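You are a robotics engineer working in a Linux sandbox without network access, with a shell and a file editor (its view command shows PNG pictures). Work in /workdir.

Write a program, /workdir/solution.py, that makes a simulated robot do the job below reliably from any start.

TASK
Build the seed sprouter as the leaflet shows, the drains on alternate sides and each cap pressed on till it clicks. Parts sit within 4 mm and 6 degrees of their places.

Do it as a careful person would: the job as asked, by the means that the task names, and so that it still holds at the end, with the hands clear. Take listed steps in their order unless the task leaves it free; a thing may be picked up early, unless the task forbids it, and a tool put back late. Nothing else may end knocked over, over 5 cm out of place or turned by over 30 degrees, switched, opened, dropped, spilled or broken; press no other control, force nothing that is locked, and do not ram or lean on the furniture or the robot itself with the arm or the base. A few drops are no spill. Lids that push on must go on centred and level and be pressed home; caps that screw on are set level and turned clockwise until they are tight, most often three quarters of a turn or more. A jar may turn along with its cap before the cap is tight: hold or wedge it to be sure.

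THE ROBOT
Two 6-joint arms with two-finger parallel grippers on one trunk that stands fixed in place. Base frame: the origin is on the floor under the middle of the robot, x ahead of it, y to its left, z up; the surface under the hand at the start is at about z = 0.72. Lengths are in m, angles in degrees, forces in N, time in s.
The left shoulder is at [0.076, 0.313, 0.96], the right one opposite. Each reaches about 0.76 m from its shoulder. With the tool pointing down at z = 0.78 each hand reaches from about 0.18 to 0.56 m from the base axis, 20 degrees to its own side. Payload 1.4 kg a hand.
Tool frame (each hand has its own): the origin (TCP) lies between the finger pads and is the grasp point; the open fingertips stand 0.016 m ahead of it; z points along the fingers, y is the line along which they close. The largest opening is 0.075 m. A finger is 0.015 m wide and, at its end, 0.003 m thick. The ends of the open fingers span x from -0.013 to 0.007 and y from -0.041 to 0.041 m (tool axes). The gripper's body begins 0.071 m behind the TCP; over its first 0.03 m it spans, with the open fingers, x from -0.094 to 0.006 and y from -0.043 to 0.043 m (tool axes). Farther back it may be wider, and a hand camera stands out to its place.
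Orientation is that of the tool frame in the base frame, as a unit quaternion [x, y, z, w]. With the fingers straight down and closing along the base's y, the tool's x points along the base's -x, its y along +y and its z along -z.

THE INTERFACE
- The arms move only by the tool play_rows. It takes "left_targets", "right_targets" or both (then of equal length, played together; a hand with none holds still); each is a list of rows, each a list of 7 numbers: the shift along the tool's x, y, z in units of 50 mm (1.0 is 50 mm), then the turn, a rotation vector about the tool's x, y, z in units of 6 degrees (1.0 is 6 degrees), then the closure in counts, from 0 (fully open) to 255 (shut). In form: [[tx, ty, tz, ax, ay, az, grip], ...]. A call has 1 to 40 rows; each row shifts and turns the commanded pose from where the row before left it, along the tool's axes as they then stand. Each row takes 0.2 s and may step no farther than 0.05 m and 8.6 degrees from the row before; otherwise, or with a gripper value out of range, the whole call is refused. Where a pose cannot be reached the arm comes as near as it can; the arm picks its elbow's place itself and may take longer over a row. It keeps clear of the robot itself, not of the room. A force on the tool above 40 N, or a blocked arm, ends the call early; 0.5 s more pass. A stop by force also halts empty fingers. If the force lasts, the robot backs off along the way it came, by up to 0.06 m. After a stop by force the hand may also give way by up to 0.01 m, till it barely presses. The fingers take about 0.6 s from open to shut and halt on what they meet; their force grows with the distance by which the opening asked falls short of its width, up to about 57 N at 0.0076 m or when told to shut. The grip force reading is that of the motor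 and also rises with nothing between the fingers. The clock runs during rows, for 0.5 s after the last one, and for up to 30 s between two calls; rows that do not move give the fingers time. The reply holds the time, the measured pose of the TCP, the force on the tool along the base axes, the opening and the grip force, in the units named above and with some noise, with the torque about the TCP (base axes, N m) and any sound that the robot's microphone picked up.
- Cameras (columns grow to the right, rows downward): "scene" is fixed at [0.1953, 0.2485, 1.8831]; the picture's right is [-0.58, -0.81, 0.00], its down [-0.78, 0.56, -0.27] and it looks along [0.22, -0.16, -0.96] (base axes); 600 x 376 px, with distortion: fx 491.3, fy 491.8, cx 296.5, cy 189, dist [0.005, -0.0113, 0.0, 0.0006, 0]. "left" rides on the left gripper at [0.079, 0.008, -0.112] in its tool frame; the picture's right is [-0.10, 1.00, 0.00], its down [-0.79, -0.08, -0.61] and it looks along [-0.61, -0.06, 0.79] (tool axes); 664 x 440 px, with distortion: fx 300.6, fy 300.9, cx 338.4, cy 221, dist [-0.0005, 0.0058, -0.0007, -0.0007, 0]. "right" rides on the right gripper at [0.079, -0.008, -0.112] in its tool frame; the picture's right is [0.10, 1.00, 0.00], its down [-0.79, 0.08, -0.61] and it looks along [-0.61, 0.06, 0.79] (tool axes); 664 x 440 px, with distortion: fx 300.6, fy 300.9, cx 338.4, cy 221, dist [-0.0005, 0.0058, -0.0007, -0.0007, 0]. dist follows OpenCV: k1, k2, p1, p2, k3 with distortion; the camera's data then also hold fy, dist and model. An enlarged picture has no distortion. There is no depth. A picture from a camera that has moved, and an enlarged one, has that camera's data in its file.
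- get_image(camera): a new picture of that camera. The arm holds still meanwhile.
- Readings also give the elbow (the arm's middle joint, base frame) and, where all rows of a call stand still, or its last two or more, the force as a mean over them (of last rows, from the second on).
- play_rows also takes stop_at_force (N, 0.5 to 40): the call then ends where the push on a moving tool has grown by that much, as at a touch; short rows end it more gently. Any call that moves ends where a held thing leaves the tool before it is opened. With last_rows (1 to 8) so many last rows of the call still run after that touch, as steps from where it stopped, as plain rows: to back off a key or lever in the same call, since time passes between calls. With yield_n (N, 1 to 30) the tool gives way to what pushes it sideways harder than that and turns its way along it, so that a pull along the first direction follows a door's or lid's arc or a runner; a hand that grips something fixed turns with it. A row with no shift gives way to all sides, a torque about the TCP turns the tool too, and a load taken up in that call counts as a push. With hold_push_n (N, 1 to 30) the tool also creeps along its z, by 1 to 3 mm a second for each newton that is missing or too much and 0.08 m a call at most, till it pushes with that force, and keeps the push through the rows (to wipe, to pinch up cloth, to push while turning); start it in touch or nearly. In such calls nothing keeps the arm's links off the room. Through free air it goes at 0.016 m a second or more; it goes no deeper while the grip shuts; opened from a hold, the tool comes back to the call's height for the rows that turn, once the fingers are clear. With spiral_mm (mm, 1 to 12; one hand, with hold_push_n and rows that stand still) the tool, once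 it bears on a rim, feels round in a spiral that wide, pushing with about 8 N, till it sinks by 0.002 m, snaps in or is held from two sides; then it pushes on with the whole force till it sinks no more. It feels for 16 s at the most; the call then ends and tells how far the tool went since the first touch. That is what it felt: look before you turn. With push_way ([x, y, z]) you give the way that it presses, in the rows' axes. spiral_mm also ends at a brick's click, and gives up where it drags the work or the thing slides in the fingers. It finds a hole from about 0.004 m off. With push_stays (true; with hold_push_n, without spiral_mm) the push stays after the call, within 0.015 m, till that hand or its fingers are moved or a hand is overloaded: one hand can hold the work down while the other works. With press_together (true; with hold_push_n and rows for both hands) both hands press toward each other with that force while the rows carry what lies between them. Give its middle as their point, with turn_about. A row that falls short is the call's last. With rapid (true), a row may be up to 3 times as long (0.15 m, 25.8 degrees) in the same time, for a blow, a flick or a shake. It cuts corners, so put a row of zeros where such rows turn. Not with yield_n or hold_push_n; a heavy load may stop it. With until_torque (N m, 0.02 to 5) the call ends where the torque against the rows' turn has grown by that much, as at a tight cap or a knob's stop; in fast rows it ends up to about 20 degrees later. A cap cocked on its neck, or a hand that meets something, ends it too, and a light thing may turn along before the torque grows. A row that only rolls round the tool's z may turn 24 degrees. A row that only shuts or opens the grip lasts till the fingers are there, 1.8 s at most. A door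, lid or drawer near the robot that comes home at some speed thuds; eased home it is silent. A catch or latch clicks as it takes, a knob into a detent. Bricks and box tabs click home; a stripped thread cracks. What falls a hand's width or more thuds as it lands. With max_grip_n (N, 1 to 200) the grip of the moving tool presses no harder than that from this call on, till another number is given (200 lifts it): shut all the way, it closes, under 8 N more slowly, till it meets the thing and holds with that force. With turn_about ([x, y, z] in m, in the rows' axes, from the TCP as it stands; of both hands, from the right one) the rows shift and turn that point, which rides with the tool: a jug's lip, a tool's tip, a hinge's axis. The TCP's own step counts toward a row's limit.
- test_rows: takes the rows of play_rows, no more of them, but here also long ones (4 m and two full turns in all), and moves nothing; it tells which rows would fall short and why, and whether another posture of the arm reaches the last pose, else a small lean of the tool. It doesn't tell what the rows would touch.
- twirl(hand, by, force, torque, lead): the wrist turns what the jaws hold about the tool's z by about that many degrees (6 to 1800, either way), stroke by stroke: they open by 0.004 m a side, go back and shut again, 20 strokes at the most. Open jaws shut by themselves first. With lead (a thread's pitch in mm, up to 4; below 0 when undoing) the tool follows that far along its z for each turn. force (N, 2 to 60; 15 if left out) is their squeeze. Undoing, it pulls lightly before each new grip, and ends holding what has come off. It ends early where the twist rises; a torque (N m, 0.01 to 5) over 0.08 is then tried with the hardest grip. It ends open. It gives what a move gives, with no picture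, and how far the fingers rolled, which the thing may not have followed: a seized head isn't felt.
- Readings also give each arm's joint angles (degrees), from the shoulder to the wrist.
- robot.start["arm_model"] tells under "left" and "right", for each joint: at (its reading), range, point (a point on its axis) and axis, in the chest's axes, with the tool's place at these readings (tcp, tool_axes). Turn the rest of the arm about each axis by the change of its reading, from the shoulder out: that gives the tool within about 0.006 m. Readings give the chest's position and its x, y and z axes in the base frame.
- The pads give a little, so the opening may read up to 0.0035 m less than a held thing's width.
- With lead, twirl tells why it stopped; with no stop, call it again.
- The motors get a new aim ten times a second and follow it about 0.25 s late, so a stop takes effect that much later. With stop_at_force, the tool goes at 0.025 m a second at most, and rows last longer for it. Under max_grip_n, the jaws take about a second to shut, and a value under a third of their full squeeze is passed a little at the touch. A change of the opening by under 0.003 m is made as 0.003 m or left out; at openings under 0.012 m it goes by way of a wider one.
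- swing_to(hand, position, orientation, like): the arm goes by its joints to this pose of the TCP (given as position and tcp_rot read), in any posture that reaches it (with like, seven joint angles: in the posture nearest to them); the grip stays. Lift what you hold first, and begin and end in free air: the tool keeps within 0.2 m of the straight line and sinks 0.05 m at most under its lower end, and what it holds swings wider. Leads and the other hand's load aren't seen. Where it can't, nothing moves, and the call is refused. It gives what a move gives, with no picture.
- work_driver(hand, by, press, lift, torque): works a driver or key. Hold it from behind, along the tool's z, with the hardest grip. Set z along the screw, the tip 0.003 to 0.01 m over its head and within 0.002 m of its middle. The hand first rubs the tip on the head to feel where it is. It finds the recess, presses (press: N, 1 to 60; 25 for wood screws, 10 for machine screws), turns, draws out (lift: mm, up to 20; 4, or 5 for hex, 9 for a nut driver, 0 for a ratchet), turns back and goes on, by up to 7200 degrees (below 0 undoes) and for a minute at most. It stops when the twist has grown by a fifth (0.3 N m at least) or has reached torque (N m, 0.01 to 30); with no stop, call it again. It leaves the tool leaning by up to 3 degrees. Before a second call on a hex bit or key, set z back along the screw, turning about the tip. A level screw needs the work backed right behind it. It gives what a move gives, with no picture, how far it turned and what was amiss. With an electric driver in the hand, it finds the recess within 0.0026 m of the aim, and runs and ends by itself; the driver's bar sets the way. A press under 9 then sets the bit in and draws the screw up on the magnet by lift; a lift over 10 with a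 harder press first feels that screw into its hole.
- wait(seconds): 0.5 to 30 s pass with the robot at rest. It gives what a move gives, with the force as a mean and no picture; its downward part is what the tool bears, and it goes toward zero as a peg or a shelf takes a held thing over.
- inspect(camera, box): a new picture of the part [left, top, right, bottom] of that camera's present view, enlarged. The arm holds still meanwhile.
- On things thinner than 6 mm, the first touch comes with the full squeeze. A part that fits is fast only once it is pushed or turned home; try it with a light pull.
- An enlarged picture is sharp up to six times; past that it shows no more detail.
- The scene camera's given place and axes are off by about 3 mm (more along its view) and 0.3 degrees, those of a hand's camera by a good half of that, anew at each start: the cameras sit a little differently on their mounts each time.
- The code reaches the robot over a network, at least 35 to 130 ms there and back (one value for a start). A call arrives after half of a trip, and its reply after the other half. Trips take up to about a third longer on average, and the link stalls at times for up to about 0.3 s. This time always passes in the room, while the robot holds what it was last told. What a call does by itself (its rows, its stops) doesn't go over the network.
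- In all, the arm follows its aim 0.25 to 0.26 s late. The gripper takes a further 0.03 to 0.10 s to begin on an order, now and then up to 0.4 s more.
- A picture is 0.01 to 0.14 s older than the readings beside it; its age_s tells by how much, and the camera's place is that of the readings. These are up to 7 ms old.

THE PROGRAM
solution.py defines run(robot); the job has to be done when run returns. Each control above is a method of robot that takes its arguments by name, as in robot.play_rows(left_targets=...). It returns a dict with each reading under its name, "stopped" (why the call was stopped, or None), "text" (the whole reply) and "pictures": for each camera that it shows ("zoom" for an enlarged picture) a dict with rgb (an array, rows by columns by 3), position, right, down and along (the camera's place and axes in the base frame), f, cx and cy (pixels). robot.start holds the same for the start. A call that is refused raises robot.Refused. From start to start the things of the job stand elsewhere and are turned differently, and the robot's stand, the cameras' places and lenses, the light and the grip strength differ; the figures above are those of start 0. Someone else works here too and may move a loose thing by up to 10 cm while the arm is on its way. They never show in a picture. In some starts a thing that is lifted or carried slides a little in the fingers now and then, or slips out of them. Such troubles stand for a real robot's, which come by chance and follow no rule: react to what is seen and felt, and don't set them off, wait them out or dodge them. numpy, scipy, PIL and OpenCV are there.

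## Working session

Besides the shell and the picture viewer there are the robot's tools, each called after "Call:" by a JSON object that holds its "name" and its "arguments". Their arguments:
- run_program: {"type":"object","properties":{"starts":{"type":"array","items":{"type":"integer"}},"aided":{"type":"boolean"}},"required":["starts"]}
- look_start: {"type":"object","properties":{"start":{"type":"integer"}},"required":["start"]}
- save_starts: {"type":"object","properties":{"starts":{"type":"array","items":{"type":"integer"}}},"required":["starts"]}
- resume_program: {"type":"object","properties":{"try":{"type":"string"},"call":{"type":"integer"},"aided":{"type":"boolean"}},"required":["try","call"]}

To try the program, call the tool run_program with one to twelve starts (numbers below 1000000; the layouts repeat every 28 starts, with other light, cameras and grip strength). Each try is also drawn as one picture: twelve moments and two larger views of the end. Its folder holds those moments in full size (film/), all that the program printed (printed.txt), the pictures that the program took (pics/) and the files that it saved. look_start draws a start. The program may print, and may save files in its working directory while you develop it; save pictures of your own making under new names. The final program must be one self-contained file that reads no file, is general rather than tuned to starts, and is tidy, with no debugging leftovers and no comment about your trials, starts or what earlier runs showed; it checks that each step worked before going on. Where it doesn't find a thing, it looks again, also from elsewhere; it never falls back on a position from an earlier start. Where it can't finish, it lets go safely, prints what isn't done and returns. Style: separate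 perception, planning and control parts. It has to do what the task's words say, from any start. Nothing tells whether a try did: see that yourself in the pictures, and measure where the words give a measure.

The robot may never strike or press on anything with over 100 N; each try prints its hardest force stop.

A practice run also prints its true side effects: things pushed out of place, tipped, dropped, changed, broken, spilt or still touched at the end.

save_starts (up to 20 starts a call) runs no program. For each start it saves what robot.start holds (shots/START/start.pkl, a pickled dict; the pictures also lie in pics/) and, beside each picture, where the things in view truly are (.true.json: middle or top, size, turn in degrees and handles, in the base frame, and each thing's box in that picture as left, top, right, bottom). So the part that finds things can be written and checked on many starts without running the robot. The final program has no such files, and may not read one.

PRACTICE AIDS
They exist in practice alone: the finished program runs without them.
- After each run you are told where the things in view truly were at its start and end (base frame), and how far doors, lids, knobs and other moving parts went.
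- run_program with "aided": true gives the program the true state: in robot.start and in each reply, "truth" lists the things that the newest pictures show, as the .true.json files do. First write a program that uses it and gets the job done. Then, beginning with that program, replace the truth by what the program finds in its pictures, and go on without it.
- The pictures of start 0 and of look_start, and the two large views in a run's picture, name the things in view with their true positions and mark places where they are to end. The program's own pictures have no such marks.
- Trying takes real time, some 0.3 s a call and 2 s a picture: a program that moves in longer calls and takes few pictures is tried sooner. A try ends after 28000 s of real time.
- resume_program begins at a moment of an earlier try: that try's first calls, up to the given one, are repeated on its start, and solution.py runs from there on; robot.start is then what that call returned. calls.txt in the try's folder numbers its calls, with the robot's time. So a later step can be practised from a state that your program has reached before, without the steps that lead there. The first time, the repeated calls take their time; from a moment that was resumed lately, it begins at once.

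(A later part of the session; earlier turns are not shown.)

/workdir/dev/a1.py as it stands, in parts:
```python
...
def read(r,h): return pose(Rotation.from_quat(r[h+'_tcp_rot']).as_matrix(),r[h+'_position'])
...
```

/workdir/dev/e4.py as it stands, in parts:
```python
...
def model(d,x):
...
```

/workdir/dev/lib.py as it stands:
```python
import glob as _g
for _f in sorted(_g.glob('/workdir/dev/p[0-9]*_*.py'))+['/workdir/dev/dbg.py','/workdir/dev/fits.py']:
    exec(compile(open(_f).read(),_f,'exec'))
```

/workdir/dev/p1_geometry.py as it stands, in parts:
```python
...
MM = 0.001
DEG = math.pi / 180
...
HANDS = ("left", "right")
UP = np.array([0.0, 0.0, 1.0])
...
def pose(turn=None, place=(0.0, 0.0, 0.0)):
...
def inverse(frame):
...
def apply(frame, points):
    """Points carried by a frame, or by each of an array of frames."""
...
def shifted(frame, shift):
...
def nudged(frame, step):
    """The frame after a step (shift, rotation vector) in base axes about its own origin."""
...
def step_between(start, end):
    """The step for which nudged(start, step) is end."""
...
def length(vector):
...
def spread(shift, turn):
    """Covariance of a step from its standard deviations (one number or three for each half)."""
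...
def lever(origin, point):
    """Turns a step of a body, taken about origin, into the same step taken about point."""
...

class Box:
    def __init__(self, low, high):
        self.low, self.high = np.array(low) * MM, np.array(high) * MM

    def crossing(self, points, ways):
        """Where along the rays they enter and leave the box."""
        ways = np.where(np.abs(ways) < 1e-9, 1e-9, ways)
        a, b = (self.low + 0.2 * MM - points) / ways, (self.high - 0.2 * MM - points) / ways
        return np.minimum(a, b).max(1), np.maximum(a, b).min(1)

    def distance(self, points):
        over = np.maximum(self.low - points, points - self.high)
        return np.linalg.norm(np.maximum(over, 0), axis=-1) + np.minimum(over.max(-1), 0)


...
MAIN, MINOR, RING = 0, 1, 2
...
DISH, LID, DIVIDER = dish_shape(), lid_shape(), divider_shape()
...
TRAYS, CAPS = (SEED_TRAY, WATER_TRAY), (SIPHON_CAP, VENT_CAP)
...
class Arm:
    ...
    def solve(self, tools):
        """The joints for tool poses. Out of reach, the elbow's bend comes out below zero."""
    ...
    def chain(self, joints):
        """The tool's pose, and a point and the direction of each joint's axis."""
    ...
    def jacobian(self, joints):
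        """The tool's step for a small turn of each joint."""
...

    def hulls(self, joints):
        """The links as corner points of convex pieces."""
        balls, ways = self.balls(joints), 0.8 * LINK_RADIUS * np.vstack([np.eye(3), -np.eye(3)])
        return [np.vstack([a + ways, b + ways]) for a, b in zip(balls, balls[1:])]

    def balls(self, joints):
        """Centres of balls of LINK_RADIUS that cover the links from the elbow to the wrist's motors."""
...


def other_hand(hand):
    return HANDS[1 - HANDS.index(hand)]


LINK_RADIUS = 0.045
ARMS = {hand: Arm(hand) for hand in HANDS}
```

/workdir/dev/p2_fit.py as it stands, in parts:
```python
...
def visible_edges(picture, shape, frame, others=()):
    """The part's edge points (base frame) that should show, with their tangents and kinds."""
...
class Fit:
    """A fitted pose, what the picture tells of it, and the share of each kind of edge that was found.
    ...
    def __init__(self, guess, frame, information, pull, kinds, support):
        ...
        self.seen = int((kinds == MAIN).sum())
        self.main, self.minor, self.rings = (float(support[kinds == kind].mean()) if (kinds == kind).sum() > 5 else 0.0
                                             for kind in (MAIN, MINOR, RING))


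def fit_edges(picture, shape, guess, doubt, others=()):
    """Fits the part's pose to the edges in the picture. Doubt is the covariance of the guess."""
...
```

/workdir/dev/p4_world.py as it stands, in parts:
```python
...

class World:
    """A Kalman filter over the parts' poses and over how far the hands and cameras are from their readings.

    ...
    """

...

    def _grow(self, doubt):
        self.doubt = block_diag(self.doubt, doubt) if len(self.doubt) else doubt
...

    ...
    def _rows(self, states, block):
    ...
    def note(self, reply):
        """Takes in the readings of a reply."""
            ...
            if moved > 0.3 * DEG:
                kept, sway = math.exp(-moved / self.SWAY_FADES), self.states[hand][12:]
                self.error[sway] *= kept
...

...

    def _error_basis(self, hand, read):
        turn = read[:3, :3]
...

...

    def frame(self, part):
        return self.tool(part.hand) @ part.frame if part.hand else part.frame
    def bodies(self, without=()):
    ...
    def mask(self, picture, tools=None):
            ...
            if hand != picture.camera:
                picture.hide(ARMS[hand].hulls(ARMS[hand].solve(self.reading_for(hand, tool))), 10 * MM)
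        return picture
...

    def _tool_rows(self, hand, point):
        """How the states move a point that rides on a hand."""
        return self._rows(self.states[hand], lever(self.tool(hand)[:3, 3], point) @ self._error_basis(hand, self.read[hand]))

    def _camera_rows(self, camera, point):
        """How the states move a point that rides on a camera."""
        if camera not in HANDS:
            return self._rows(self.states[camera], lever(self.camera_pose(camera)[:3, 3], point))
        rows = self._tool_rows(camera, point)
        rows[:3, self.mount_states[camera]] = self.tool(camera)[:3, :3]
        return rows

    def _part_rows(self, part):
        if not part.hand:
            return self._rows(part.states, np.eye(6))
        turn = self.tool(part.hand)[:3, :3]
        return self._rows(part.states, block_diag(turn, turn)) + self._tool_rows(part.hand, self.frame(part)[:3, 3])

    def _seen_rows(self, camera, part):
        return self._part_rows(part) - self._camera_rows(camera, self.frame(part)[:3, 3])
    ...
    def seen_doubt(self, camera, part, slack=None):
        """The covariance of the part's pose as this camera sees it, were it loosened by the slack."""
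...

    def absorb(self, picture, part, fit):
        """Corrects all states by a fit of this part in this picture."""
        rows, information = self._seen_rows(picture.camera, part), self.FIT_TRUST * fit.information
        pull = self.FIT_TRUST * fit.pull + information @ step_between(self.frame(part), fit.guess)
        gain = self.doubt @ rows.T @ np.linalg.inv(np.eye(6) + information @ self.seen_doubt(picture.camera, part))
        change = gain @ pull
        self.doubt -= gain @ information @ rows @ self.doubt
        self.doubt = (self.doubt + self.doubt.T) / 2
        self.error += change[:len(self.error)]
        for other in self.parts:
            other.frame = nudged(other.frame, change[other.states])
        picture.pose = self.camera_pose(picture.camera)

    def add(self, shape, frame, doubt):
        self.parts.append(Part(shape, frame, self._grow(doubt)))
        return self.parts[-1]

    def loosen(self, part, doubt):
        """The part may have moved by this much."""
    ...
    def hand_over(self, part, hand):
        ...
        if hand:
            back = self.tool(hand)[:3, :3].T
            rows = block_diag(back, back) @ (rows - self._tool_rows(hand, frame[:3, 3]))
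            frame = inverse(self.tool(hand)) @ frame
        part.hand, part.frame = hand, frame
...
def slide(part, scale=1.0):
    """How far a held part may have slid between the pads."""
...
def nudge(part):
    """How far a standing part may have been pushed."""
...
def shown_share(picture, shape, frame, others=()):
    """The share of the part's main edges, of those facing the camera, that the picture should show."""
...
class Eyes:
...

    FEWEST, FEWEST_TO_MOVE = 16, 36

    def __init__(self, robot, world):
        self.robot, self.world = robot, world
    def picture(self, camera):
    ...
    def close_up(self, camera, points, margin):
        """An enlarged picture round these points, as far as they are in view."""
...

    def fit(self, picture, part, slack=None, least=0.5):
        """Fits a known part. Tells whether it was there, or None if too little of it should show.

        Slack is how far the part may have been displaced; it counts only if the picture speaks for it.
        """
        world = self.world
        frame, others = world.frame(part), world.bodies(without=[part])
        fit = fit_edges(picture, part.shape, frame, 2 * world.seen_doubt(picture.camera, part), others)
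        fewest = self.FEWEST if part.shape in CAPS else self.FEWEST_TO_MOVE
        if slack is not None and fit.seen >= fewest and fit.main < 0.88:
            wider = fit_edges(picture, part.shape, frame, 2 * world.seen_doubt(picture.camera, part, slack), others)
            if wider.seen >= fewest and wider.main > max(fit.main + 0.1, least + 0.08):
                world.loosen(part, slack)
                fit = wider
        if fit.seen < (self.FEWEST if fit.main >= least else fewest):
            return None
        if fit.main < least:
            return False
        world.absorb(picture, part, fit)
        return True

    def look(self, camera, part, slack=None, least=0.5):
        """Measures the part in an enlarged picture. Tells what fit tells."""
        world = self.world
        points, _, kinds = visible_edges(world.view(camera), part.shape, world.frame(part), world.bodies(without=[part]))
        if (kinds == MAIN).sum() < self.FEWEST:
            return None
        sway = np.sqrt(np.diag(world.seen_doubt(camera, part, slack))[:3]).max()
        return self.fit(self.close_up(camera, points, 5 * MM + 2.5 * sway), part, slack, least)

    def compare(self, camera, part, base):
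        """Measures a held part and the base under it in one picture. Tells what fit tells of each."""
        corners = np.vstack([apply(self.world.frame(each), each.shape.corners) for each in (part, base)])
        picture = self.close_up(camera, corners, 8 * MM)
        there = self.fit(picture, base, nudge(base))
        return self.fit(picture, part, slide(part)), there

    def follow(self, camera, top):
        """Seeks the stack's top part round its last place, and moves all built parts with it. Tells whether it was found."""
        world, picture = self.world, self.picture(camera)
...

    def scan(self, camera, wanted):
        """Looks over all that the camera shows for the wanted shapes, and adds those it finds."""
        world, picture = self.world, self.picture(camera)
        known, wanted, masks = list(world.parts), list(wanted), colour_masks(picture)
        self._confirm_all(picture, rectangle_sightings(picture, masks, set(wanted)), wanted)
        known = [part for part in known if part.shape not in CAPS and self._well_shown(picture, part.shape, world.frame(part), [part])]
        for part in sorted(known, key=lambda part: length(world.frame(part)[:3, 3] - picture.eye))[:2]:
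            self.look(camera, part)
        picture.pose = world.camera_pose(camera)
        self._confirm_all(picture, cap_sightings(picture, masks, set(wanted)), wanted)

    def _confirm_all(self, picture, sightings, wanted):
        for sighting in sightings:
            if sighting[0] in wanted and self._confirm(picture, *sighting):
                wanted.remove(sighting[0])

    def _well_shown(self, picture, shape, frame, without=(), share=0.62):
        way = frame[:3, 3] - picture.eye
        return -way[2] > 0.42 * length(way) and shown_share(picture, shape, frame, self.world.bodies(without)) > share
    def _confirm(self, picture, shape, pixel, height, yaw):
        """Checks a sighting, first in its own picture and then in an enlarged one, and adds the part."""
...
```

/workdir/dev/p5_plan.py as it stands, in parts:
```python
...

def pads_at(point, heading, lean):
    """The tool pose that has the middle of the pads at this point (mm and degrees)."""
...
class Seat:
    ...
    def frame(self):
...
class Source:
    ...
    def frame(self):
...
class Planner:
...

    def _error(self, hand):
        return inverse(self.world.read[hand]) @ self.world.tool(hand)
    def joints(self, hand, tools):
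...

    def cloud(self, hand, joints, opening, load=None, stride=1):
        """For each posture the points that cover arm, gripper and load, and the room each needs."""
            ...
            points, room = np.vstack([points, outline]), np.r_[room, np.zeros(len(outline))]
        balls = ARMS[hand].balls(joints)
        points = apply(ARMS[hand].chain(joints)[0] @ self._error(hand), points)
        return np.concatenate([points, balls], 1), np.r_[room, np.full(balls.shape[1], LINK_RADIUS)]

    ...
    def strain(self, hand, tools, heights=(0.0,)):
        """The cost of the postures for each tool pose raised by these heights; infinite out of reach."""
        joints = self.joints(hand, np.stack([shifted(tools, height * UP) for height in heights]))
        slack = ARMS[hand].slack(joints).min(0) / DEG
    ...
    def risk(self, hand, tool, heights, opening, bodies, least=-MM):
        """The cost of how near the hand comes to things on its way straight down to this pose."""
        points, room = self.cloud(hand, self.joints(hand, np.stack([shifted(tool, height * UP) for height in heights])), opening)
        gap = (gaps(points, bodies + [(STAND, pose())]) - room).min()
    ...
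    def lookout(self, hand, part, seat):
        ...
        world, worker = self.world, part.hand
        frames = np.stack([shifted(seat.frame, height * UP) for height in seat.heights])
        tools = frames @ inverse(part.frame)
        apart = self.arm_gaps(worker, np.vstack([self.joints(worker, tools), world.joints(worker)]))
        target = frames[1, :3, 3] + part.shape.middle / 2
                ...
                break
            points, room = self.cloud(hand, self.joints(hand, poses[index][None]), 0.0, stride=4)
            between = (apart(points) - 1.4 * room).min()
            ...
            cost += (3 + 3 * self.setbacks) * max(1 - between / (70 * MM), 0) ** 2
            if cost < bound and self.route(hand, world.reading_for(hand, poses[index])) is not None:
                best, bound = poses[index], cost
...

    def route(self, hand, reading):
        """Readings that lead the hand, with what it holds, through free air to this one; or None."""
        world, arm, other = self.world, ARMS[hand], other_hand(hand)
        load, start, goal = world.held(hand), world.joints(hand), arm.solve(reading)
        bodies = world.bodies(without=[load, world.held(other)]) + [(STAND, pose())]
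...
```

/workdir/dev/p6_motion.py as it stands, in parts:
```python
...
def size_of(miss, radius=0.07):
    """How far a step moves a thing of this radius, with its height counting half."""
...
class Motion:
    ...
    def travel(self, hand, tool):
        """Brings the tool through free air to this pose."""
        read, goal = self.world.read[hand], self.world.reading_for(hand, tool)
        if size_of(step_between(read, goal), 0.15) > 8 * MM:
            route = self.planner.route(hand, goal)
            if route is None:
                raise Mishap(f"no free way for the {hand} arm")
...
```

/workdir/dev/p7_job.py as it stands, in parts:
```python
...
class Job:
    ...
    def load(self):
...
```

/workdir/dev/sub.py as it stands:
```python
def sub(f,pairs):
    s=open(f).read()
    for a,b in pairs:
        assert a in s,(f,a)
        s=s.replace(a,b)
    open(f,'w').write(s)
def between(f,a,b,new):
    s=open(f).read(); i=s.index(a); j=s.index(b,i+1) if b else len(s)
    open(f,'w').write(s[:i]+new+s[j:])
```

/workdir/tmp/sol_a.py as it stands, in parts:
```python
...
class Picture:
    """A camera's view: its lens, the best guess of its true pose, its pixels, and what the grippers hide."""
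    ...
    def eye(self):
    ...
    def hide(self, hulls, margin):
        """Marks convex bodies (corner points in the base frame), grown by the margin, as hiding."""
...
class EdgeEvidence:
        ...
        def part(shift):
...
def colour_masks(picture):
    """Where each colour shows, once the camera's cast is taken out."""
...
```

```bash
cd /workdir && cp -r dev tmp/dev_017 && cat > tmp/ed1.py <<'EOF'
import sys; sys.path.insert(0,'/workdir/dev')
from sub import *
f='/workdir/dev/p4_world.py'
between(f,'class World:','    def _grow(','''def arm_doubt():
    """The covariance of an arm's joint offsets and of its base's step.

    The wrist's offsets are the large ones. Each comes with a step of the base that makes up for
    it at the fingertips, as long as these point down.
    """
    ways = np.diag(np.r_[np.array([0.3, 0.5, 0.6, 4.0, 1.8, 2.6]) * DEG, np.array([3, 2.5, 3]) * MM, np.array([0.3, 0.5, 0.15]) * DEG])
    ways[6:9, 3:6] = np.array([[15.8, 0, 0], [0, 2.3, -1.5], [-2.6, 0, 0]]) * MM
    ways[0, 4] = 0.5 * DEG
    return ways @ ways.T


class World:
    """A Kalman filter over the parts' poses and over how far the hands and cameras are from their readings.

    An arm's error is made of offsets of its joints, a step of its base, and a sway of the tool that
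    fades and is drawn anew as the arm moves. Each camera sits a little off its given mount.
    """

    SAG = np.r_[0, 0.8 * DEG, np.zeros(6), -2 * MM, 0, -0.8 * DEG, 0]
    SWAY = spread(1.3 * MM, 0.35 * DEG)
    SWAY_FADES = 45 * DEG
    PINCHED = spread((MM, 0.3 * MM, MM), (0.5 * DEG, DEG, 0.5 * DEG))
    FIT_FLAW = spread(0.25 * MM, 0.15 * DEG)
    FIT_TRUST = 0.3

    def __init__(self, start):
        self.doubt = np.zeros((0, 0))
        self.arm_states = {hand: self._grow(block_diag(arm_doubt(), self.SWAY)) for hand in HANDS}
        self.mount_states = {hand: self._grow(spread(1.5 * MM, 0.2 * DEG)) for hand in HANDS}
        self.mount_states["scene"] = self._grow(spread(4 * MM, 0.3 * DEG))
        self.error = np.zeros(len(self.doubt))
        for hand in HANDS:
            self.error[self.arm_states[hand][:12]] = self.SAG
        self.parts, self.read, self.opening, self.force = [], {}, {}, {}
        self.note(start)
        self.lens = {camera: Picture(data, camera) for camera, data in start["pictures"].items()}
        self.given_mount = {camera: inverse(self.read.get(camera, pose())) @ lens.read_pose for camera, lens in self.lens.items()}

''')
sub(f,[('self.SWAY_FADES), self.states[hand][12:]','self.SWAY_FADES), self.arm_states[hand][12:]')])
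between(f,'    def _error_basis(','    def frame(self, part)','''    def _arm_error(self, hand):
        """The joints' offsets, and the frames that act before and after the arm's model."""
        offsets, footing, sway = self.error[self.arm_states[hand]].reshape(3, 6)
        base = pose(None, ARMS[hand].base)
        return offsets, nudged(base, footing) @ inverse(base), nudged(pose(), sway)

    def tools_at(self, hand, joints):
        """Where the tool truly is at these readings of the joints."""
        offsets, before, after = self._arm_error(hand)
        return before @ ARMS[hand].chain(joints + offsets)[0] @ after

    def links_at(self, hand, joints):
        """Where the balls that cover the links truly are at these readings of the joints."""
        offsets, before, _ = self._arm_error(hand)
        return apply(before, ARMS[hand].balls(joints + offsets))

    def joints_for(self, hand, tools):
        """The readings of the joints at which the tool is truly at these poses."""
        offsets, before, after = self._arm_error(hand)
        return ARMS[hand].solve(inverse(before) @ tools @ inverse(after)) - offsets

    def reading_for(self, hand, tool):
        """The reading of the tool's pose at which it is truly at this one."""
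        return ARMS[hand].chain(self.joints_for(hand, tool))[0]

    def tool(self, hand):
        return self.tools_at(hand, self.joints(hand))

    def mount(self, camera):
        return nudged(self.given_mount[camera], self.error[self.mount_states[camera]])

    def _carrier(self, camera):
        return self.tool(camera) if camera in HANDS else pose()

    def camera_pose(self, camera):
        return self._carrier(camera) @ self.mount(camera)

''')
sub(f,[('picture.hide(ARMS[hand].hulls(ARMS[hand].solve(self.reading_for(hand, tool))), 10 * MM)',
        'picture.hide(link_hulls(self.links_at(hand, self.joints_for(hand, tool))), 10 * MM)')])
between(f,'    def _tool_rows(','    def _seen_rows(','''    def _tool_rows(self, hand, point):
        """How the states move a point that rides on a hand."""
        arm, tool = ARMS[hand], self.tool(hand)
        by_joints = arm.jacobian(self.joints(hand) + self._arm_error(hand)[0])
        at_tool = np.hstack([by_joints, lever(arm.base, tool[:3, 3]), axes_of(tool)])
        return self._rows(self.arm_states[hand], lever(tool[:3, 3], point) @ at_tool)

    def _camera_rows(self, camera, point):
        """How the states move a point that rides on a camera."""
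        rows = self._rows(self.mount_states[camera], lever(self.camera_pose(camera)[:3, 3], point) @ axes_of(self._carrier(camera)))
        return rows + self._tool_rows(camera, point) if camera in HANDS else rows

    def _part_rows(self, part):
        if not part.hand:
            return self._rows(part.states, np.eye(6))
        return self._rows(part.states, axes_of(self.tool(part.hand))) + self._tool_rows(part.hand, self.frame(part)[:3, 3])

''')
between(f,'    def absorb(','    def add(','''    def absorb(self, picture, part, fit):
        """Corrects all states by a fit of this part in this picture, in two rounds since the first step may be long."""
        total = np.zeros(len(self.doubt))
        for _ in range(2):
            moved = self.camera_pose(picture.camera) @ inverse(picture.pose)
            rows, turn = self._seen_rows(picture.camera, part), axes_of(moved)
            information = self.FIT_TRUST * turn @ fit.information @ turn.T
            pull = self.FIT_TRUST * turn @ fit.pull + information @ (step_between(self.frame(part), moved @ fit.guess) + rows @ total)
            gain = self.doubt @ rows.T @ np.linalg.inv(np.eye(6) + information @ self.seen_doubt(picture.camera, part))
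            change, total = gain @ pull - total, gain @ pull
            self.error += change[:len(self.error)]
            for other in self.parts:
                other.frame = nudged(other.frame, change[other.states])
        self.doubt -= gain @ information @ rows @ self.doubt
        self.doubt = (self.doubt + self.doubt.T) / 2
        picture.pose = self.camera_pose(picture.camera)

''')
sub(f,[('''            back = self.tool(hand)[:3, :3].T
            rows = block_diag(back, back) @ (rows - self._tool_rows(hand, frame[:3, 3]))
''','''            rows = axes_of(self.tool(hand)).T @ (rows - self._tool_rows(hand, frame[:3, 3]))
''')])
f='/workdir/dev/p1_geometry.py'
sub(f,[('''class Box:''','''def axes_of(frame):
    """Turns a step in the frame's axes into the same step in base axes."""
    return np.kron(np.eye(2), frame[:3, :3])


class Box:''')])
between(f,'    def hulls(self, joints)','    def balls(','')
sub(f,[('''def other_hand(hand):''','''def link_hulls(balls):
    """An arm's links as corner points of convex pieces."""
    ways = 0.8 * LINK_RADIUS * np.vstack([np.eye(3), -np.eye(3)])
    return [np.vstack([a + ways, b + ways]) for a, b in zip(balls, balls[1:])]


def other_hand(hand):''')])
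f='/workdir/dev/p5_plan.py'
between(f,'    def _error(self, hand)','    def cloud(','')
sub(f,[('''        balls = ARMS[hand].balls(joints)
        points = apply(ARMS[hand].chain(joints)[0] @ self._error(hand), points)
''','''        balls, points = self.world.links_at(hand, joints), apply(self.world.tools_at(hand, joints), points)
'''),
('joints = self.joints(hand, np.stack([shifted(tools, height * UP) for height in heights]))','joints = self.world.joints_for(hand, raised(tools, heights))'),
('self.cloud(hand, self.joints(hand, np.stack([shifted(tool, height * UP) for height in heights])), opening)','self.cloud(hand, self.world.joints_for(hand, raised(tool, heights)), opening)'),
('frames = np.stack([shifted(seat.frame, height * UP) for height in seat.heights])','frames = raised(seat.frame, seat.heights)'),
('self.joints(worker, tools)','world.joints_for(worker, tools)'),
('self.joints(hand, poses[index][None])','world.joints_for(hand, poses[index][None])'),
('self.route(hand, world.reading_for(hand, poses[index]))','self.route(hand, poses[index])'),
('''    def route(self, hand, reading):
        """Readings that lead the hand, with what it holds, through free air to this one; or None."""''','''    def route(self, hand, tool):
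        """Readings that lead the tool, with what it holds, through free air to this pose; or None."""'''),
('world.joints(hand), arm.solve(reading)','world.joints(hand), world.joints_for(hand, tool)'),
('''def pads_at(''','''def raised(frame, heights):
    """The frame, or array of frames, at each of these heights over its place."""
    return np.stack([shifted(frame, height * UP) for height in heights])


def pads_at('''),
])
f='/workdir/dev/p6_motion.py'
sub(f,[('''        read, goal = self.world.read[hand], self.world.reading_for(hand, tool)
        if size_of(step_between(read, goal), 0.15) > 8 * MM:
            route = self.planner.route(hand, goal)
''','''        if size_of(step_between(self.world.tool(hand), tool), 0.15) > 8 * MM:
            route = self.planner.route(hand, tool)
''')])
EOF
python3 tmp/ed1.py; cat dev/fits.py; cat layouts.py 2>/dev/null || cat dev/layouts.py; python3 dev/c1.py 017 2>&1 | head -70 || true
```

```text
import zlib
BY={s.name:s for s in (SEED_TRAY,WATER_TRAY,DISH,LID,DIVIDER,SIPHON_CAP,VENT_CAP)}
def shp(n,slots): return holder_shape(tuple(slots)) if slots is not None else BY[n]
class Rec: pass
def records(run):
    d=glob.glob(f'/workdir/runs/{run}*')[0]; out=[]; cache={}
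    for n,cam,P,hid,name,slots,guess,doubt,frame,others,*full in pickle.loads(zlib.decompress(open(d+'/fits.bin','rb').read())):
        r=Rec(); r.n,r.cam,r.P,r.hid,r.shape,r.guess,r.doubt,r.frame,r.dir=n,cam,P,hid,shp(name,slots),guess,doubt,frame,d
        r.full=bool(full and full[0]); r.others=[(shp(a,b),F) for a,b,F in others]; out.append(r)
    return out
@functools.lru_cache(None)
def files_of(d):
    calls=[int(l.split()[0]) for l in open(d+'/calls.txt') if l.split()[-1] in ('get_image','inspect')]
    fs=sorted((f for f in glob.glob(d+'/pics/*.png') if not os.path.basename(f).startswith('000')),key=lambda f:int(os.path.basename(f).split('_')[0]))
    return dict(zip(calls,fs))
def picture_of(r):
    F=files_of(r.dir); n=r.n
    if getattr(r,'full',False):
        while n not in F or 'zoom' in F[n]: n-=1
    f=F[n]; d=json.load(open(f[:-4]+'.json')); d['rgb']=cv2.imread(f)[:,:,::-1].copy(); p=Picture(d,r.cam)
    p.pose=r.P; p.hidden=np.unpackbits(r.hid).reshape(p.hidden.shape); return p
def label(im,t): cv2.putText(im,t,(4,18),0,0.6,(0,0,0),3); cv2.putText(im,t,(4,18),0,0.6,(255,255,255),1); return im
def true_world(s):
    st=pickle.load(open(f'/workdir/shots/{s}/start.pkl','rb')); w=World(st); th={}
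    for f in glob.glob(f'/workdir/shots/{s}/pics/*.true.json'):
        for t in json.load(open(f))['things']: th[t['name'],tuple(t['centre'])]=t
    for t in th.values():
        if t['name'] in SHAPES and t['name']!='white tray divider': w.add(SHAPES[t['name']],truth_pose(t),spread(MM,DEG))
    if not w.loose(DISH): w.add(DISH,upright(.472,.1,TABLE,-90*DEG),spread(MM,DEG))
    return w
29 siph l lean  0 yaw -91 before [ 0.5 -0.4] after [ 0.1 -0.5] z 1.1 F [(-0.2), (1.3), (3.4)] 
11 siph l lean  0 yaw  91 before [0.7 0.1] after [-0.2 -0.1] z 0.4 F [(1.6), (-0.1), (8.2)] 
28 siph l lean  0 yaw -90 before [-0.1  0.1] after [0.2 0.4] z 1.1 F [(0.9), (0.9), (4.3)] 
28 siph l lean  0 yaw -90 before [-0.4  0.5] after [0.1 0.6] z 1.2 F [(1.8), (0.6), (3.4)] 
28 siph l lean  0 yaw -90 before [ 0.5 -0.8] after [0.1 0. ] z -0.6 F [(2.8), (4.9)] 
28 siph l lean  0 yaw -90 before [-0.1  0.3] after [0.5 0.2] z 0.5 F [(-0.3), (-1.1), (3.4), (6.6)] 
28 siph l lean  0 yaw -90 before [-0.4  0.5] after [0.4 0.7] z 1.2 F [(0.6), (3.3), (4.0)] 
5/ siph l lean  0 yaw  90 before [ 0.3 -0.3] after [0.1 0.4] z 1.3 F [(1.6), (2.6), (5.8)] 
28 siph l lean  0 yaw  90 before [-0.2 -0.2] after [ 0.2 -0.8] z 1.0 F [(1.5), (1.1), (4.3), (5.2)] 
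28 siph l lean  0 yaw -90 before [-1.2  0.4] after [-0.3  0.2] z 0.3 F [(0.2), (1.6), (5.4)] 
10 siph r lean  0 yaw -90 before [-0.4  0.3] after [-0.1 -0.2] z 0.3 F [(1.0), (1.1), (7.9), (9.9)] 
10 siph l lean 10 yaw  90 before [ 0.4 -0.4] after [-0.4 -0.3] z 1.4 F [(0.7), (4.2), (6.4)] 
11 siph l lean 10 yaw -90 before [-0.3  0.5] after [-1.1 -0.1] z 1.2 F [(0.9), (0.8), (7.6)] 
5/ siph l lean 10 yaw -90 before [-0.6  0.1] after [-0.3 -1. ] z 1.3 F [(0.8), (2.4), (6.4)] 
9/ siph l lean 10 yaw  90 before [-0.3  0.5] after [-0.4  0.5] z 0.7 F [(1.2), (1.1), (6.2)] 
31 siph l lean 10 yaw -90 before [-0.6  0.1] after [-0.7 -0.2] z 1.1 F [(1.3), (1.4), (5.0)] 
31 siph l lean 10 yaw  90 before [ 0.1 -0.3] after [-0.8  0.3] z 1.0 F [(2.0), (0.7), (7.4)] 
7/ siph l lean 10 yaw -91 before [ 0.4 -0. ] after [-0.5 -0.3] z 0.5 F [(0.8), (1.0), (3.4), (7.3)] 
8/ siph l lean 11 yaw -90 before [ 0.3 -0.8] after [ 0.3 -0.6] z 1.1 F [(1.2), (4.9), (2.8)] 
11 vent l lean 20 yaw   1 before [0.4 0. ] after [0.4 1.4] z 1.2 F [(1.2), (7.0)] 
28 siph l lean 20 yaw  90 before [-0.  -0.7] after [ 0.2 -0.3] z 0.4 F [(1.6), (4.1), (4.3), (10.0)] 
7/ siph l lean 20 yaw  89 before [ 0.2 -0.1] after [ 1.  -0.6] z 0.9 F [(0.8), (0.6), (5.0)] 
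7/ siph l lean 20 yaw -91 before [-0.3  0.5] after [-0.2 -0.1] z 0.4 F [(2.7), (1.0), (3.5)] 
29 siph l lean 20 yaw  90 before [ 0.4 -0. ] after [-0.  -0.1] z 1.1 F [(1.4), (1.4), (5.5)] 
6/ siph l lean 20 yaw -90 before [0.2 0.2] after [-0.2  0.6] z 1.1 F [(0.9), (1.1), (4.2)] 
9/ siph l lean 20 yaw -90 before [0.3 0.4] after [-0.1 -1.4] z 0.2 F [(1.3), (0.3), (5.8), (9.6)] 
28 vent l lean 20 yaw  -0 before [0.4 0.1] after [0.6 0.4] z 1.6 F [(1.7), (4.8)] 
29 vent l lean 20 yaw  -1 before [ 0.1 -0.1] after [-0.  -0.5] z 1.3 F [(0.1), (0.2), (7.5)] 
8/ vent l lean 20 yaw  90 before [ 0.  -0.5] after [ 0.4 -0.2] z 1.2 F [(4.4), (5.7)] 
29 siph l lean 30 yaw -90 before [-0.1 -0.3] after [1.5 0.2] z 0.6 F [(1.5), (1.2), (2.8), (8.1)] 
8/ siph l lean 30 yaw  90 before [-0.7 -0. ] after [0.6 0.7] z 1.0 F [(0.7), (1.1), (5.3)] 
10 vent l lean 30 yaw  90 before [-0.9  0.6] after [0.4 0.4] z 1.6 F [(0.8), (5.7)] 
5/ vent l lean 30 yaw  92 before [ 0.5 -0.2] after [2.  0.5] z 0.6 F [(1.4), (5.8)] 
6/ vent l lean 30 yaw  90 before [ 0.2 -0.3] after [ 1.2 -0.1] z 1.1 F [(1.7), (3.1), (7.4)] 
8/ siph l lean 30 yaw -90 before [-0.5 -0.3] after [0.4 0.5] z 0.9 F [(1.2), (1.8), (5.6)] 
31 siph l lean 30 yaw -90 before [-0.4  0.3] after [0. 0.] z 0.6 F [(1.6), (1.6), (6.6)] 
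6/ siph l lean 30 yaw  90 before [0.  0.3] after [0.3 0.1] z 0.5 F [(1.6), (1.6), (4.4), (6.5)] 
11 siph l lean 30 yaw -89 before [-0.1  0.4] after [ 2.6 -0.7] z 7.7 F [(2.4), (11.4)] FAIL
11 siph l lean 30 yaw -89 before [ 0.  -0.2] after [ 0.8 -0.2] z 0.7 F [(1.4), (1.8), (7.8)] 
28 siph l lean 30 yaw -90 before [ 0.4 -0.2] after [ 2.7 -0.4] z 8.4 F [(5.2), (12.9)] FAIL
31 vent l lean 30 yaw  -0 before [ 0.4 -0.3] after [0.7 0.2] z 0.9 F [(1.6), (6.8)] 
10 siph l lean 30 yaw -90 before [-0.7  0.7] after [0.5 0.5] z 1.2 F [(1.8), (1.6), (3.8)] 
28 siph l lean 33 yaw -90 before [-0.2 -0.1] after [ 0.5 -0.2] z 0.0 F [(0.6), (1.6), (4.5), (8.3)] 
7/ siph l lean 38 yaw  89 before [-0.6  0.1] after [ 1.4 -0.3] z 0.8 F [(1.7), (0.7), (3.6)] 
11 siph l lean 38 yaw  92 before [0.7 0.1] after [3.1 2.3] z 8.2 F [(4.3), (13.1)] FAIL
9/ vent l lean 38 yaw  91 before [ 0.4 -0.2] after [ 1.3 -1.1] z 1.6 F [(-1.0), (4.9)] 
9/ siph l lean 38 yaw  91 before [-0.3  0. ] after [ 0.2 -0.5] z 0.1 F [(1.3), (2.3), (1.8), (6.7)] 
6/ siph l lean 39 yaw -90 before [0.5 0.2] after [0.9 1.1] z 1.1 F [(1.3), (1.5), (5.9)] 
11 siph l lean 44 yaw  92 before [-0.3  0.5] after [0.5 0.9] z 0.8 F [(3.4), (1.3), (6.9)] 
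31 siph l lean 45 yaw  90 before [0.4 0.4] after [2.  0.7] z 0.5 F [(1.1), (1.7), (3.0), (5.5)] 
5/ siph l lean 45 yaw -90 before [-0.3  0.7] after [4.5 0.5] z 8.7 F [(3.4), (10.9)] FAIL
9/ siph l lean 45 yaw -90 before [0.2 0.4] after [ 3.5 -0.7] z 8.9 F [(1.0), (9.3)] FAIL
9/ siph l lean 45 yaw -90 before [1.6 0.1] after [ 0.9 -0.1] z 0.4 F [(1.2), (1.2), (4.8)] 
5/ siph l lean 45 yaw -90 before [0. 0.] after [ 1.4 -0.4] z -0.0 F [(4.3), (0.9), (2.6), (7.7)] 
5/ siph l lean 45 yaw -90 before [0.2 0.3] after [4.2 1.3] z 9.2 F [(1.9), (11.7)] FAIL
10 siph l lean 45 yaw  90 before [0.4 1.2] after [1.  1.7] z 1.2 F [(4.6), (0.8), (3.8)] 
29 siph l lean 45 yaw  90 before [ 0.7 -0.2] after [ 0.5 -0. ] z 0.9 F [(1.4), (1.7), (4.6)] 
5/ siph l lean 49 yaw  91 before [0.2 0.4] after [0.7 0.4] z 0.7 F [(1.3), (1.9), (3.7)] 
7/ vent l lean 50 yaw  89 before [-0.1  0. ] after [ 0.6 -0.3] z 1.5 F [(0.8), (2.8)] 
6/ siph l lean 52 yaw  90 before [ 0.7 -0.1] after [1.3 0.2] z 1.0 F [(1.3), (1.6), (3.1)] 
8/ siph l lean 52 yaw  90 before [0.2 0.2] after [0.6 0.8] z 0.9 F [(0.9), (1.9), (3.7)] 
```

```bash
cd /workdir && cat > tmp/ed2.py <<'EOF'
import sys; sys.path.insert(0,'/workdir/dev')
from sub import *
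f='/workdir/dev/p2_fit.py'
between(f,'        self.main, self.minor, self.rings = (','def fit_edges(','''        shown = np.array([(kinds == kind).sum() > 5 for kind in (MAIN, MINOR, RING)])
        shares = [float(support[kinds == kind].mean()) if shown[kind] else 0.0 for kind in (MAIN, MINOR, RING)]
        self.main, self.minor, self.rings = shares
        self.score = float(np.average(shares, weights=shown * (2, 1, 1) + 1e-9))


''')
s=open(f).read().rstrip('\n')+'''


def fit_widely(picture, shape, guess, doubt, others):
    """Like fit_edges, but splits a doubt that is too wide for one search along its widest direction."""
    variances, ways = np.linalg.eigh(doubt[:3, :3])
    if variances[-1] < (20 * MM) ** 2:
        return fit_edges(picture, shape, guess, doubt, others)
    widest = doubt[:, :3] @ ways[:, -1] / math.sqrt(variances[-1])
    fits = [fit_edges(picture, shape, nudged(guess, share * widest), doubt - 0.85 * np.outer(widest, widest), others)
            for share in np.linspace(-2.1, 2.1, 7)]
    return max(fits, key=lambda fit: fit.score * min(fit.seen, 80))
'''
open(f,'w').write(s)
f='/workdir/dev/p4_world.py'
between(f,'    def fit(self, picture, part','    def follow(','''    def fit(self, picture, part, slack=None, least=0.5):
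        """Fits a known part. Tells whether it was there, or None if the picture leaves that open.

        Slack is how far the part may have been displaced; it counts only if the picture speaks for it.
        With less than the least share of its main edges found, the part is not there.
        """
        world = self.world
        frame, others = world.frame(part), world.bodies(without=[part])
        fit = fit_widely(picture, part.shape, frame, 2 * world.seen_doubt(picture.camera, part), others)
        fewest = self.FEWEST if part.shape in CAPS else self.FEWEST_TO_MOVE
        if slack is not None and fit.seen >= fewest and fit.score < 0.9:
            wider = fit_edges(picture, part.shape, frame, 2 * world.seen_doubt(picture.camera, part, slack), others)
            if wider.seen >= fewest and wider.main >= self.SURE and wider.score > fit.score + 0.08:
                world.loosen(part, slack)
                fit = wider
        if fit.seen >= self.FEWEST and fit.main >= self.SURE:
            world.absorb(picture, part, fit)
            return True
        barred = part.shape in CAPS and not part.hand and shown_share(picture, part.shape, frame, others) < 0.6
        return None if fit.seen < fewest or fit.main >= least or barred else False

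    def look(self, camera, part, slack=None, least=0.5):
        """Measures the part in an enlarged picture. Tells what fit tells."""
        world = self.world
        points, _, kinds = visible_edges(world.view(camera), part.shape, world.frame(part), world.bodies(without=[part]))
        if (kinds == MAIN).sum() < self.FEWEST:
            return None
        sway = np.sqrt(np.diag(world.seen_doubt(camera, part, slack))[:3]).max()
        return self.fit(self.close_up(camera, points, 5 * MM + 2.5 * sway), part, slack, least)

    def compare(self, camera, part, base):
        """Measures a held part and the base under it in one picture, the better shown first. Tells what fit tells of each."""
        world, slacks = self.world, {part: slide(part), base: nudge(base)}
        picture = self.close_up(camera, np.vstack([apply(world.frame(each), each.shape.corners) for each in slacks]), 8 * MM)
        order = sorted(slacks, key=lambda each: -shown_share(picture, each.shape, world.frame(each), world.bodies(without=[each])))
        found = {each: self.fit(picture, each, slacks[each]) for each in order}
        return found[part], found[base]

''')
sub(f,[('    FEWEST, FEWEST_TO_MOVE = 16, 36\n','    FEWEST, FEWEST_TO_MOVE = 16, 36\n    SURE = 0.62\n')])
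between(f,'    def scan(self, camera, wanted)','    def _well_shown(','''    def scan(self, camera, wanted):
        """Looks over all that the camera shows for the wanted shapes, and adds those it finds.

        Known parts come first, since they tell where the camera truly is.
        """
        world, view, wanted = self.world, self.world.view(camera), list(wanted)
        known = [part for part in world.parts if part.shape not in CAPS and self._well_shown(view, part.shape, world.frame(part), [part])]
        for part in sorted(known, key=lambda part: length(world.frame(part)[:3, 3] - view.eye))[:2]:
            self.look(camera, part)
        picture = self.picture(camera)
        masks = colour_masks(picture)
        for finder in (rectangle_sightings, cap_sightings):
            picture.pose = world.camera_pose(camera)
            for sighting in finder(picture, masks, set(wanted)):
                if sighting[0] in wanted and self._confirm(picture, *sighting):
                    wanted.remove(sighting[0])

''')
EOF
python3 tmp/ed2.py && cat > dev/e7.py <<'EOF'
# sequential EKF on recorded true errors: innovations with the new model
from lib import *
for run in sys.argv[1:]:
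    D=pickle.load(open('/workdir/tmp/err_%s.pkl'%run,'rb')); d=glob.glob(f'/workdir/runs/{run}*')[0]
    st=pickle.load(open('/workdir/shots/0/start.pkl','rb')); w=World(st); out={h:[] for h in HANDS}
    for r in D:
        h=r['hand']; rep={}
        for k in HANDS:
            R=r['read'] if k==h else w.read[k]
            rep.update({k+'_tcp_rot':Rotation.from_matrix(R[:3,:3]).as_quat(),k+'_position':R[:3,3],k+'_opening':0.0,k+'_force':[0,0,0]})
        w.note(rep)
        p=w.add(DISH,r['T'],spread(0.3*MM,0.1*DEG))
        pic=w.lens[h].moved(w.camera_pose(h))
        seen=pic.pose@inverse(r['tool']@w.given_mount[h])@r['T']
        S=w.seen_doubt(h,p); e=step_between(p.frame,seen); A=axes_of(pic.pose@inverse(r['tool']@w.given_mount[h])); I=A@r['info']@A.T
        chi=e@np.linalg.inv(S+np.linalg.inv(0.3*I+1e-6*np.eye(6)))@e
        te=step_between(w.tool(h),r['tool'])
        f=Fit(seen,seen,I,np.zeros(6),np.zeros(0),np.zeros(0)); w.absorb(pic,p,f)
        e2=step_between(p.frame,w.camera_pose(h)@inverse(r['tool']@w.given_mount[h])@r['T'])
        out[h].append((chi,length(e[:3])/MM,length(te[:3])/MM,length(te[3:])/DEG,length(e2[:3])/MM,length(step_between(r['est'],r['tool'])[:3])/MM))
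        w.parts.remove(p); n=len(w.error); w.doubt=w.doubt[:n,:n].copy()
    for h in HANDS:
        a=np.array(out[h]); np.set_printoptions(precision=1,suppress=True,linewidth=200)
        print(run,h,len(a),'first',a[0,:5],'second',a[1,:2],'chi med %.1f p90 %.1f'%(np.median(a[2:,0]),np.percentile(a[2:,0],90)),'innov med %.1f p95 %.1f'%(np.median(a[2:,1]),np.percentile(a[2:,1],95)),'j',w.error[w.arm_states[h][3:6]]/DEG)
EOF
cd dev && python3 e7.py 017_start{4,5,6,7,8,9,10,11,12,28,29,31}
```

```text
017_start4 left 14 first [ 2.7 29.4  6.7  4.8  0. ] second [1.1 2.4] chi med 0.8 p90 1.6 innov med 1.3 p95 3.6 j [-3.9  1.8  1.9]
017_start4 right 25 first [ 1.3 18.9  9.6  2.7  0. ] second [2.1 0.7] chi med 1.4 p90 26.3 innov med 1.2 p95 3.0 j [-2.3 -1.4  0.4]
017_start5 left 37 first [ 0.9 10.4  6.9  2.4  0.1] second [3.1 1.3] chi med 1.0 p90 26.9 innov med 1.2 p95 4.1 j [2.1 1.1 1.6]
017_start5 right 39 first [ 1.4 15.5  1.5  4.3  0.2] second [1.1 0.7] chi med 1.6 p90 14.3 innov med 1.4 p95 3.9 j [ 4.2 -0.8  1.6]
017_start6 left 38 first [ 3.2 37.2  6.3  5.7  0.1] second [7.5 4.1] chi med 1.2 p90 3.9 innov med 1.3 p95 3.3 j [-5.5  0.1  0.2]
017_start6 right 40 first [ 7.3 25.5 13.   4.8  3.1] second [3.5 8.4] chi med 1.0 p90 3.4 innov med 0.8 p95 2.7 j [-1.3  2.2  4.7]
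017_start7 left 35 first [ 4.8 14.8  5.7  5.7  0.1] second [0.8 1.6] chi med 1.2 p90 2.9 innov med 1.4 p95 3.7 j [-2.2  1.7 -4.2]
017_start7 right 29 first [0.6 6.8 2.7 1.4 0.1] second [0.3 0.4] chi med 1.0 p90 3.2 innov med 1.1 p95 2.1 j [ 1.1 -0.2 -1.3]
017_start8 left 31 first [ 4.6 25.   3.1  5.9  0.1] second [1.3 1.7] chi med 1.6 p90 4.5 innov med 1.7 p95 3.8 j [-2.5 -1.7  4.2]
017_start8 right 39 first [ 3.  13.5  5.5  2.8  0.1] second [3.6 3.8] chi med 2.0 p90 3.9 innov med 1.1 p95 2.6 j [0.8 1.7 2.8]
017_start9 left 36 first [ 1.2 10.4  4.2  2.2  0.1] second [3.  9.4] chi med 1.3 p90 5.6 innov med 1.2 p95 3.9 j [ 1.1 -1.7  0.6]
017_start9 right 31 first [ 1.6 12.4  2.   2.6  0.1] second [0.4 2.2] chi med 1.8 p90 6.1 innov med 1.6 p95 3.2 j [-1.2 -1.7  0.9]
017_start10 left 35 first [ 1.1 22.8  7.2  3.2  0.2] second [5.  8.9] chi med 1.3 p90 5.0 innov med 1.2 p95 3.1 j [ 3.1  1.3 -0.7]
017_start10 right 41 first [ 0.8 10.   2.2  1.7  0. ] second [5.7 5.2] chi med 2.1 p90 4.4 innov med 1.3 p95 3.4 j [1.4 1.7 1.6]
017_start11 left 42 first [ 1.2 15.9  8.9  2.9  0. ] second [1.1 1.1] chi med 1.4 p90 4.8 innov med 1.4 p95 2.8 j [ 2.7  0.4 -0.8]
017_start11 right 36 first [ 1.7 14.2  4.2  2.4  0.1] second [3.5 1.8] chi med 1.4 p90 3.7 innov med 1.5 p95 2.5 j [-0.6 -1.3 -2.3]
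017_start12 left 133 first [1.7 6.7 6.2 3.1 0.1] second [1.2 1.6] chi med 3.8 p90 35.9 innov med 2.4 p95 6.1 j [ 1.8 -0.4  2.6]
017_start12 right 56 first [ 7.9 65.9 11.5 10.1  0.2] second [4.5 1.3] chi med 6.2 p90 62.6 innov med 2.8 p95 8.1 j [10.3 -2.2 -1.7]
017_start28 left 43 first [ 0.8 20.   7.5  2.2  0.1] second [1.1 4.4] chi med 2.1 p90 10.9 innov med 1.5 p95 3.8 j [ 2.2  0.7 -0.8]
017_start28 right 42 first [ 3.4 22.   7.1  4.9  0.7] second [1.4 1.4] chi med 1.7 p90 5.7 innov med 1.3 p95 4.2 j [4.2 1.7 1. ]
017_start29 left 31 first [ 1.7 12.8  5.2  3.2  0. ] second [0.8 3.4] chi med 1.0 p90 2.9 innov med 1.0 p95 3.4 j [-2.6  1.  -1.2]
017_start29 right 38 first [1.6 6.5 4.2 1.9 0. ] second [0.5 0.7] chi med 1.4 p90 3.2 innov med 1.1 p95 2.3 j [1.9 0.  1.6]
017_start31 left 34 first [ 0.8 21.3  7.5  2.7  0. ] second [2.7 1.3] chi med 1.5 p90 3.9 innov med 1.2 p95 2.6 j [-2.3  1.1  0.8]
017_start31 right 27 first [ 2.2 10.7  5.3  3.8  0.3] second [5.5 1.4] chi med 2.6 p90 5.6 innov med 1.2 p95 2.9 j [ 2.   0.9 -2.4]
```

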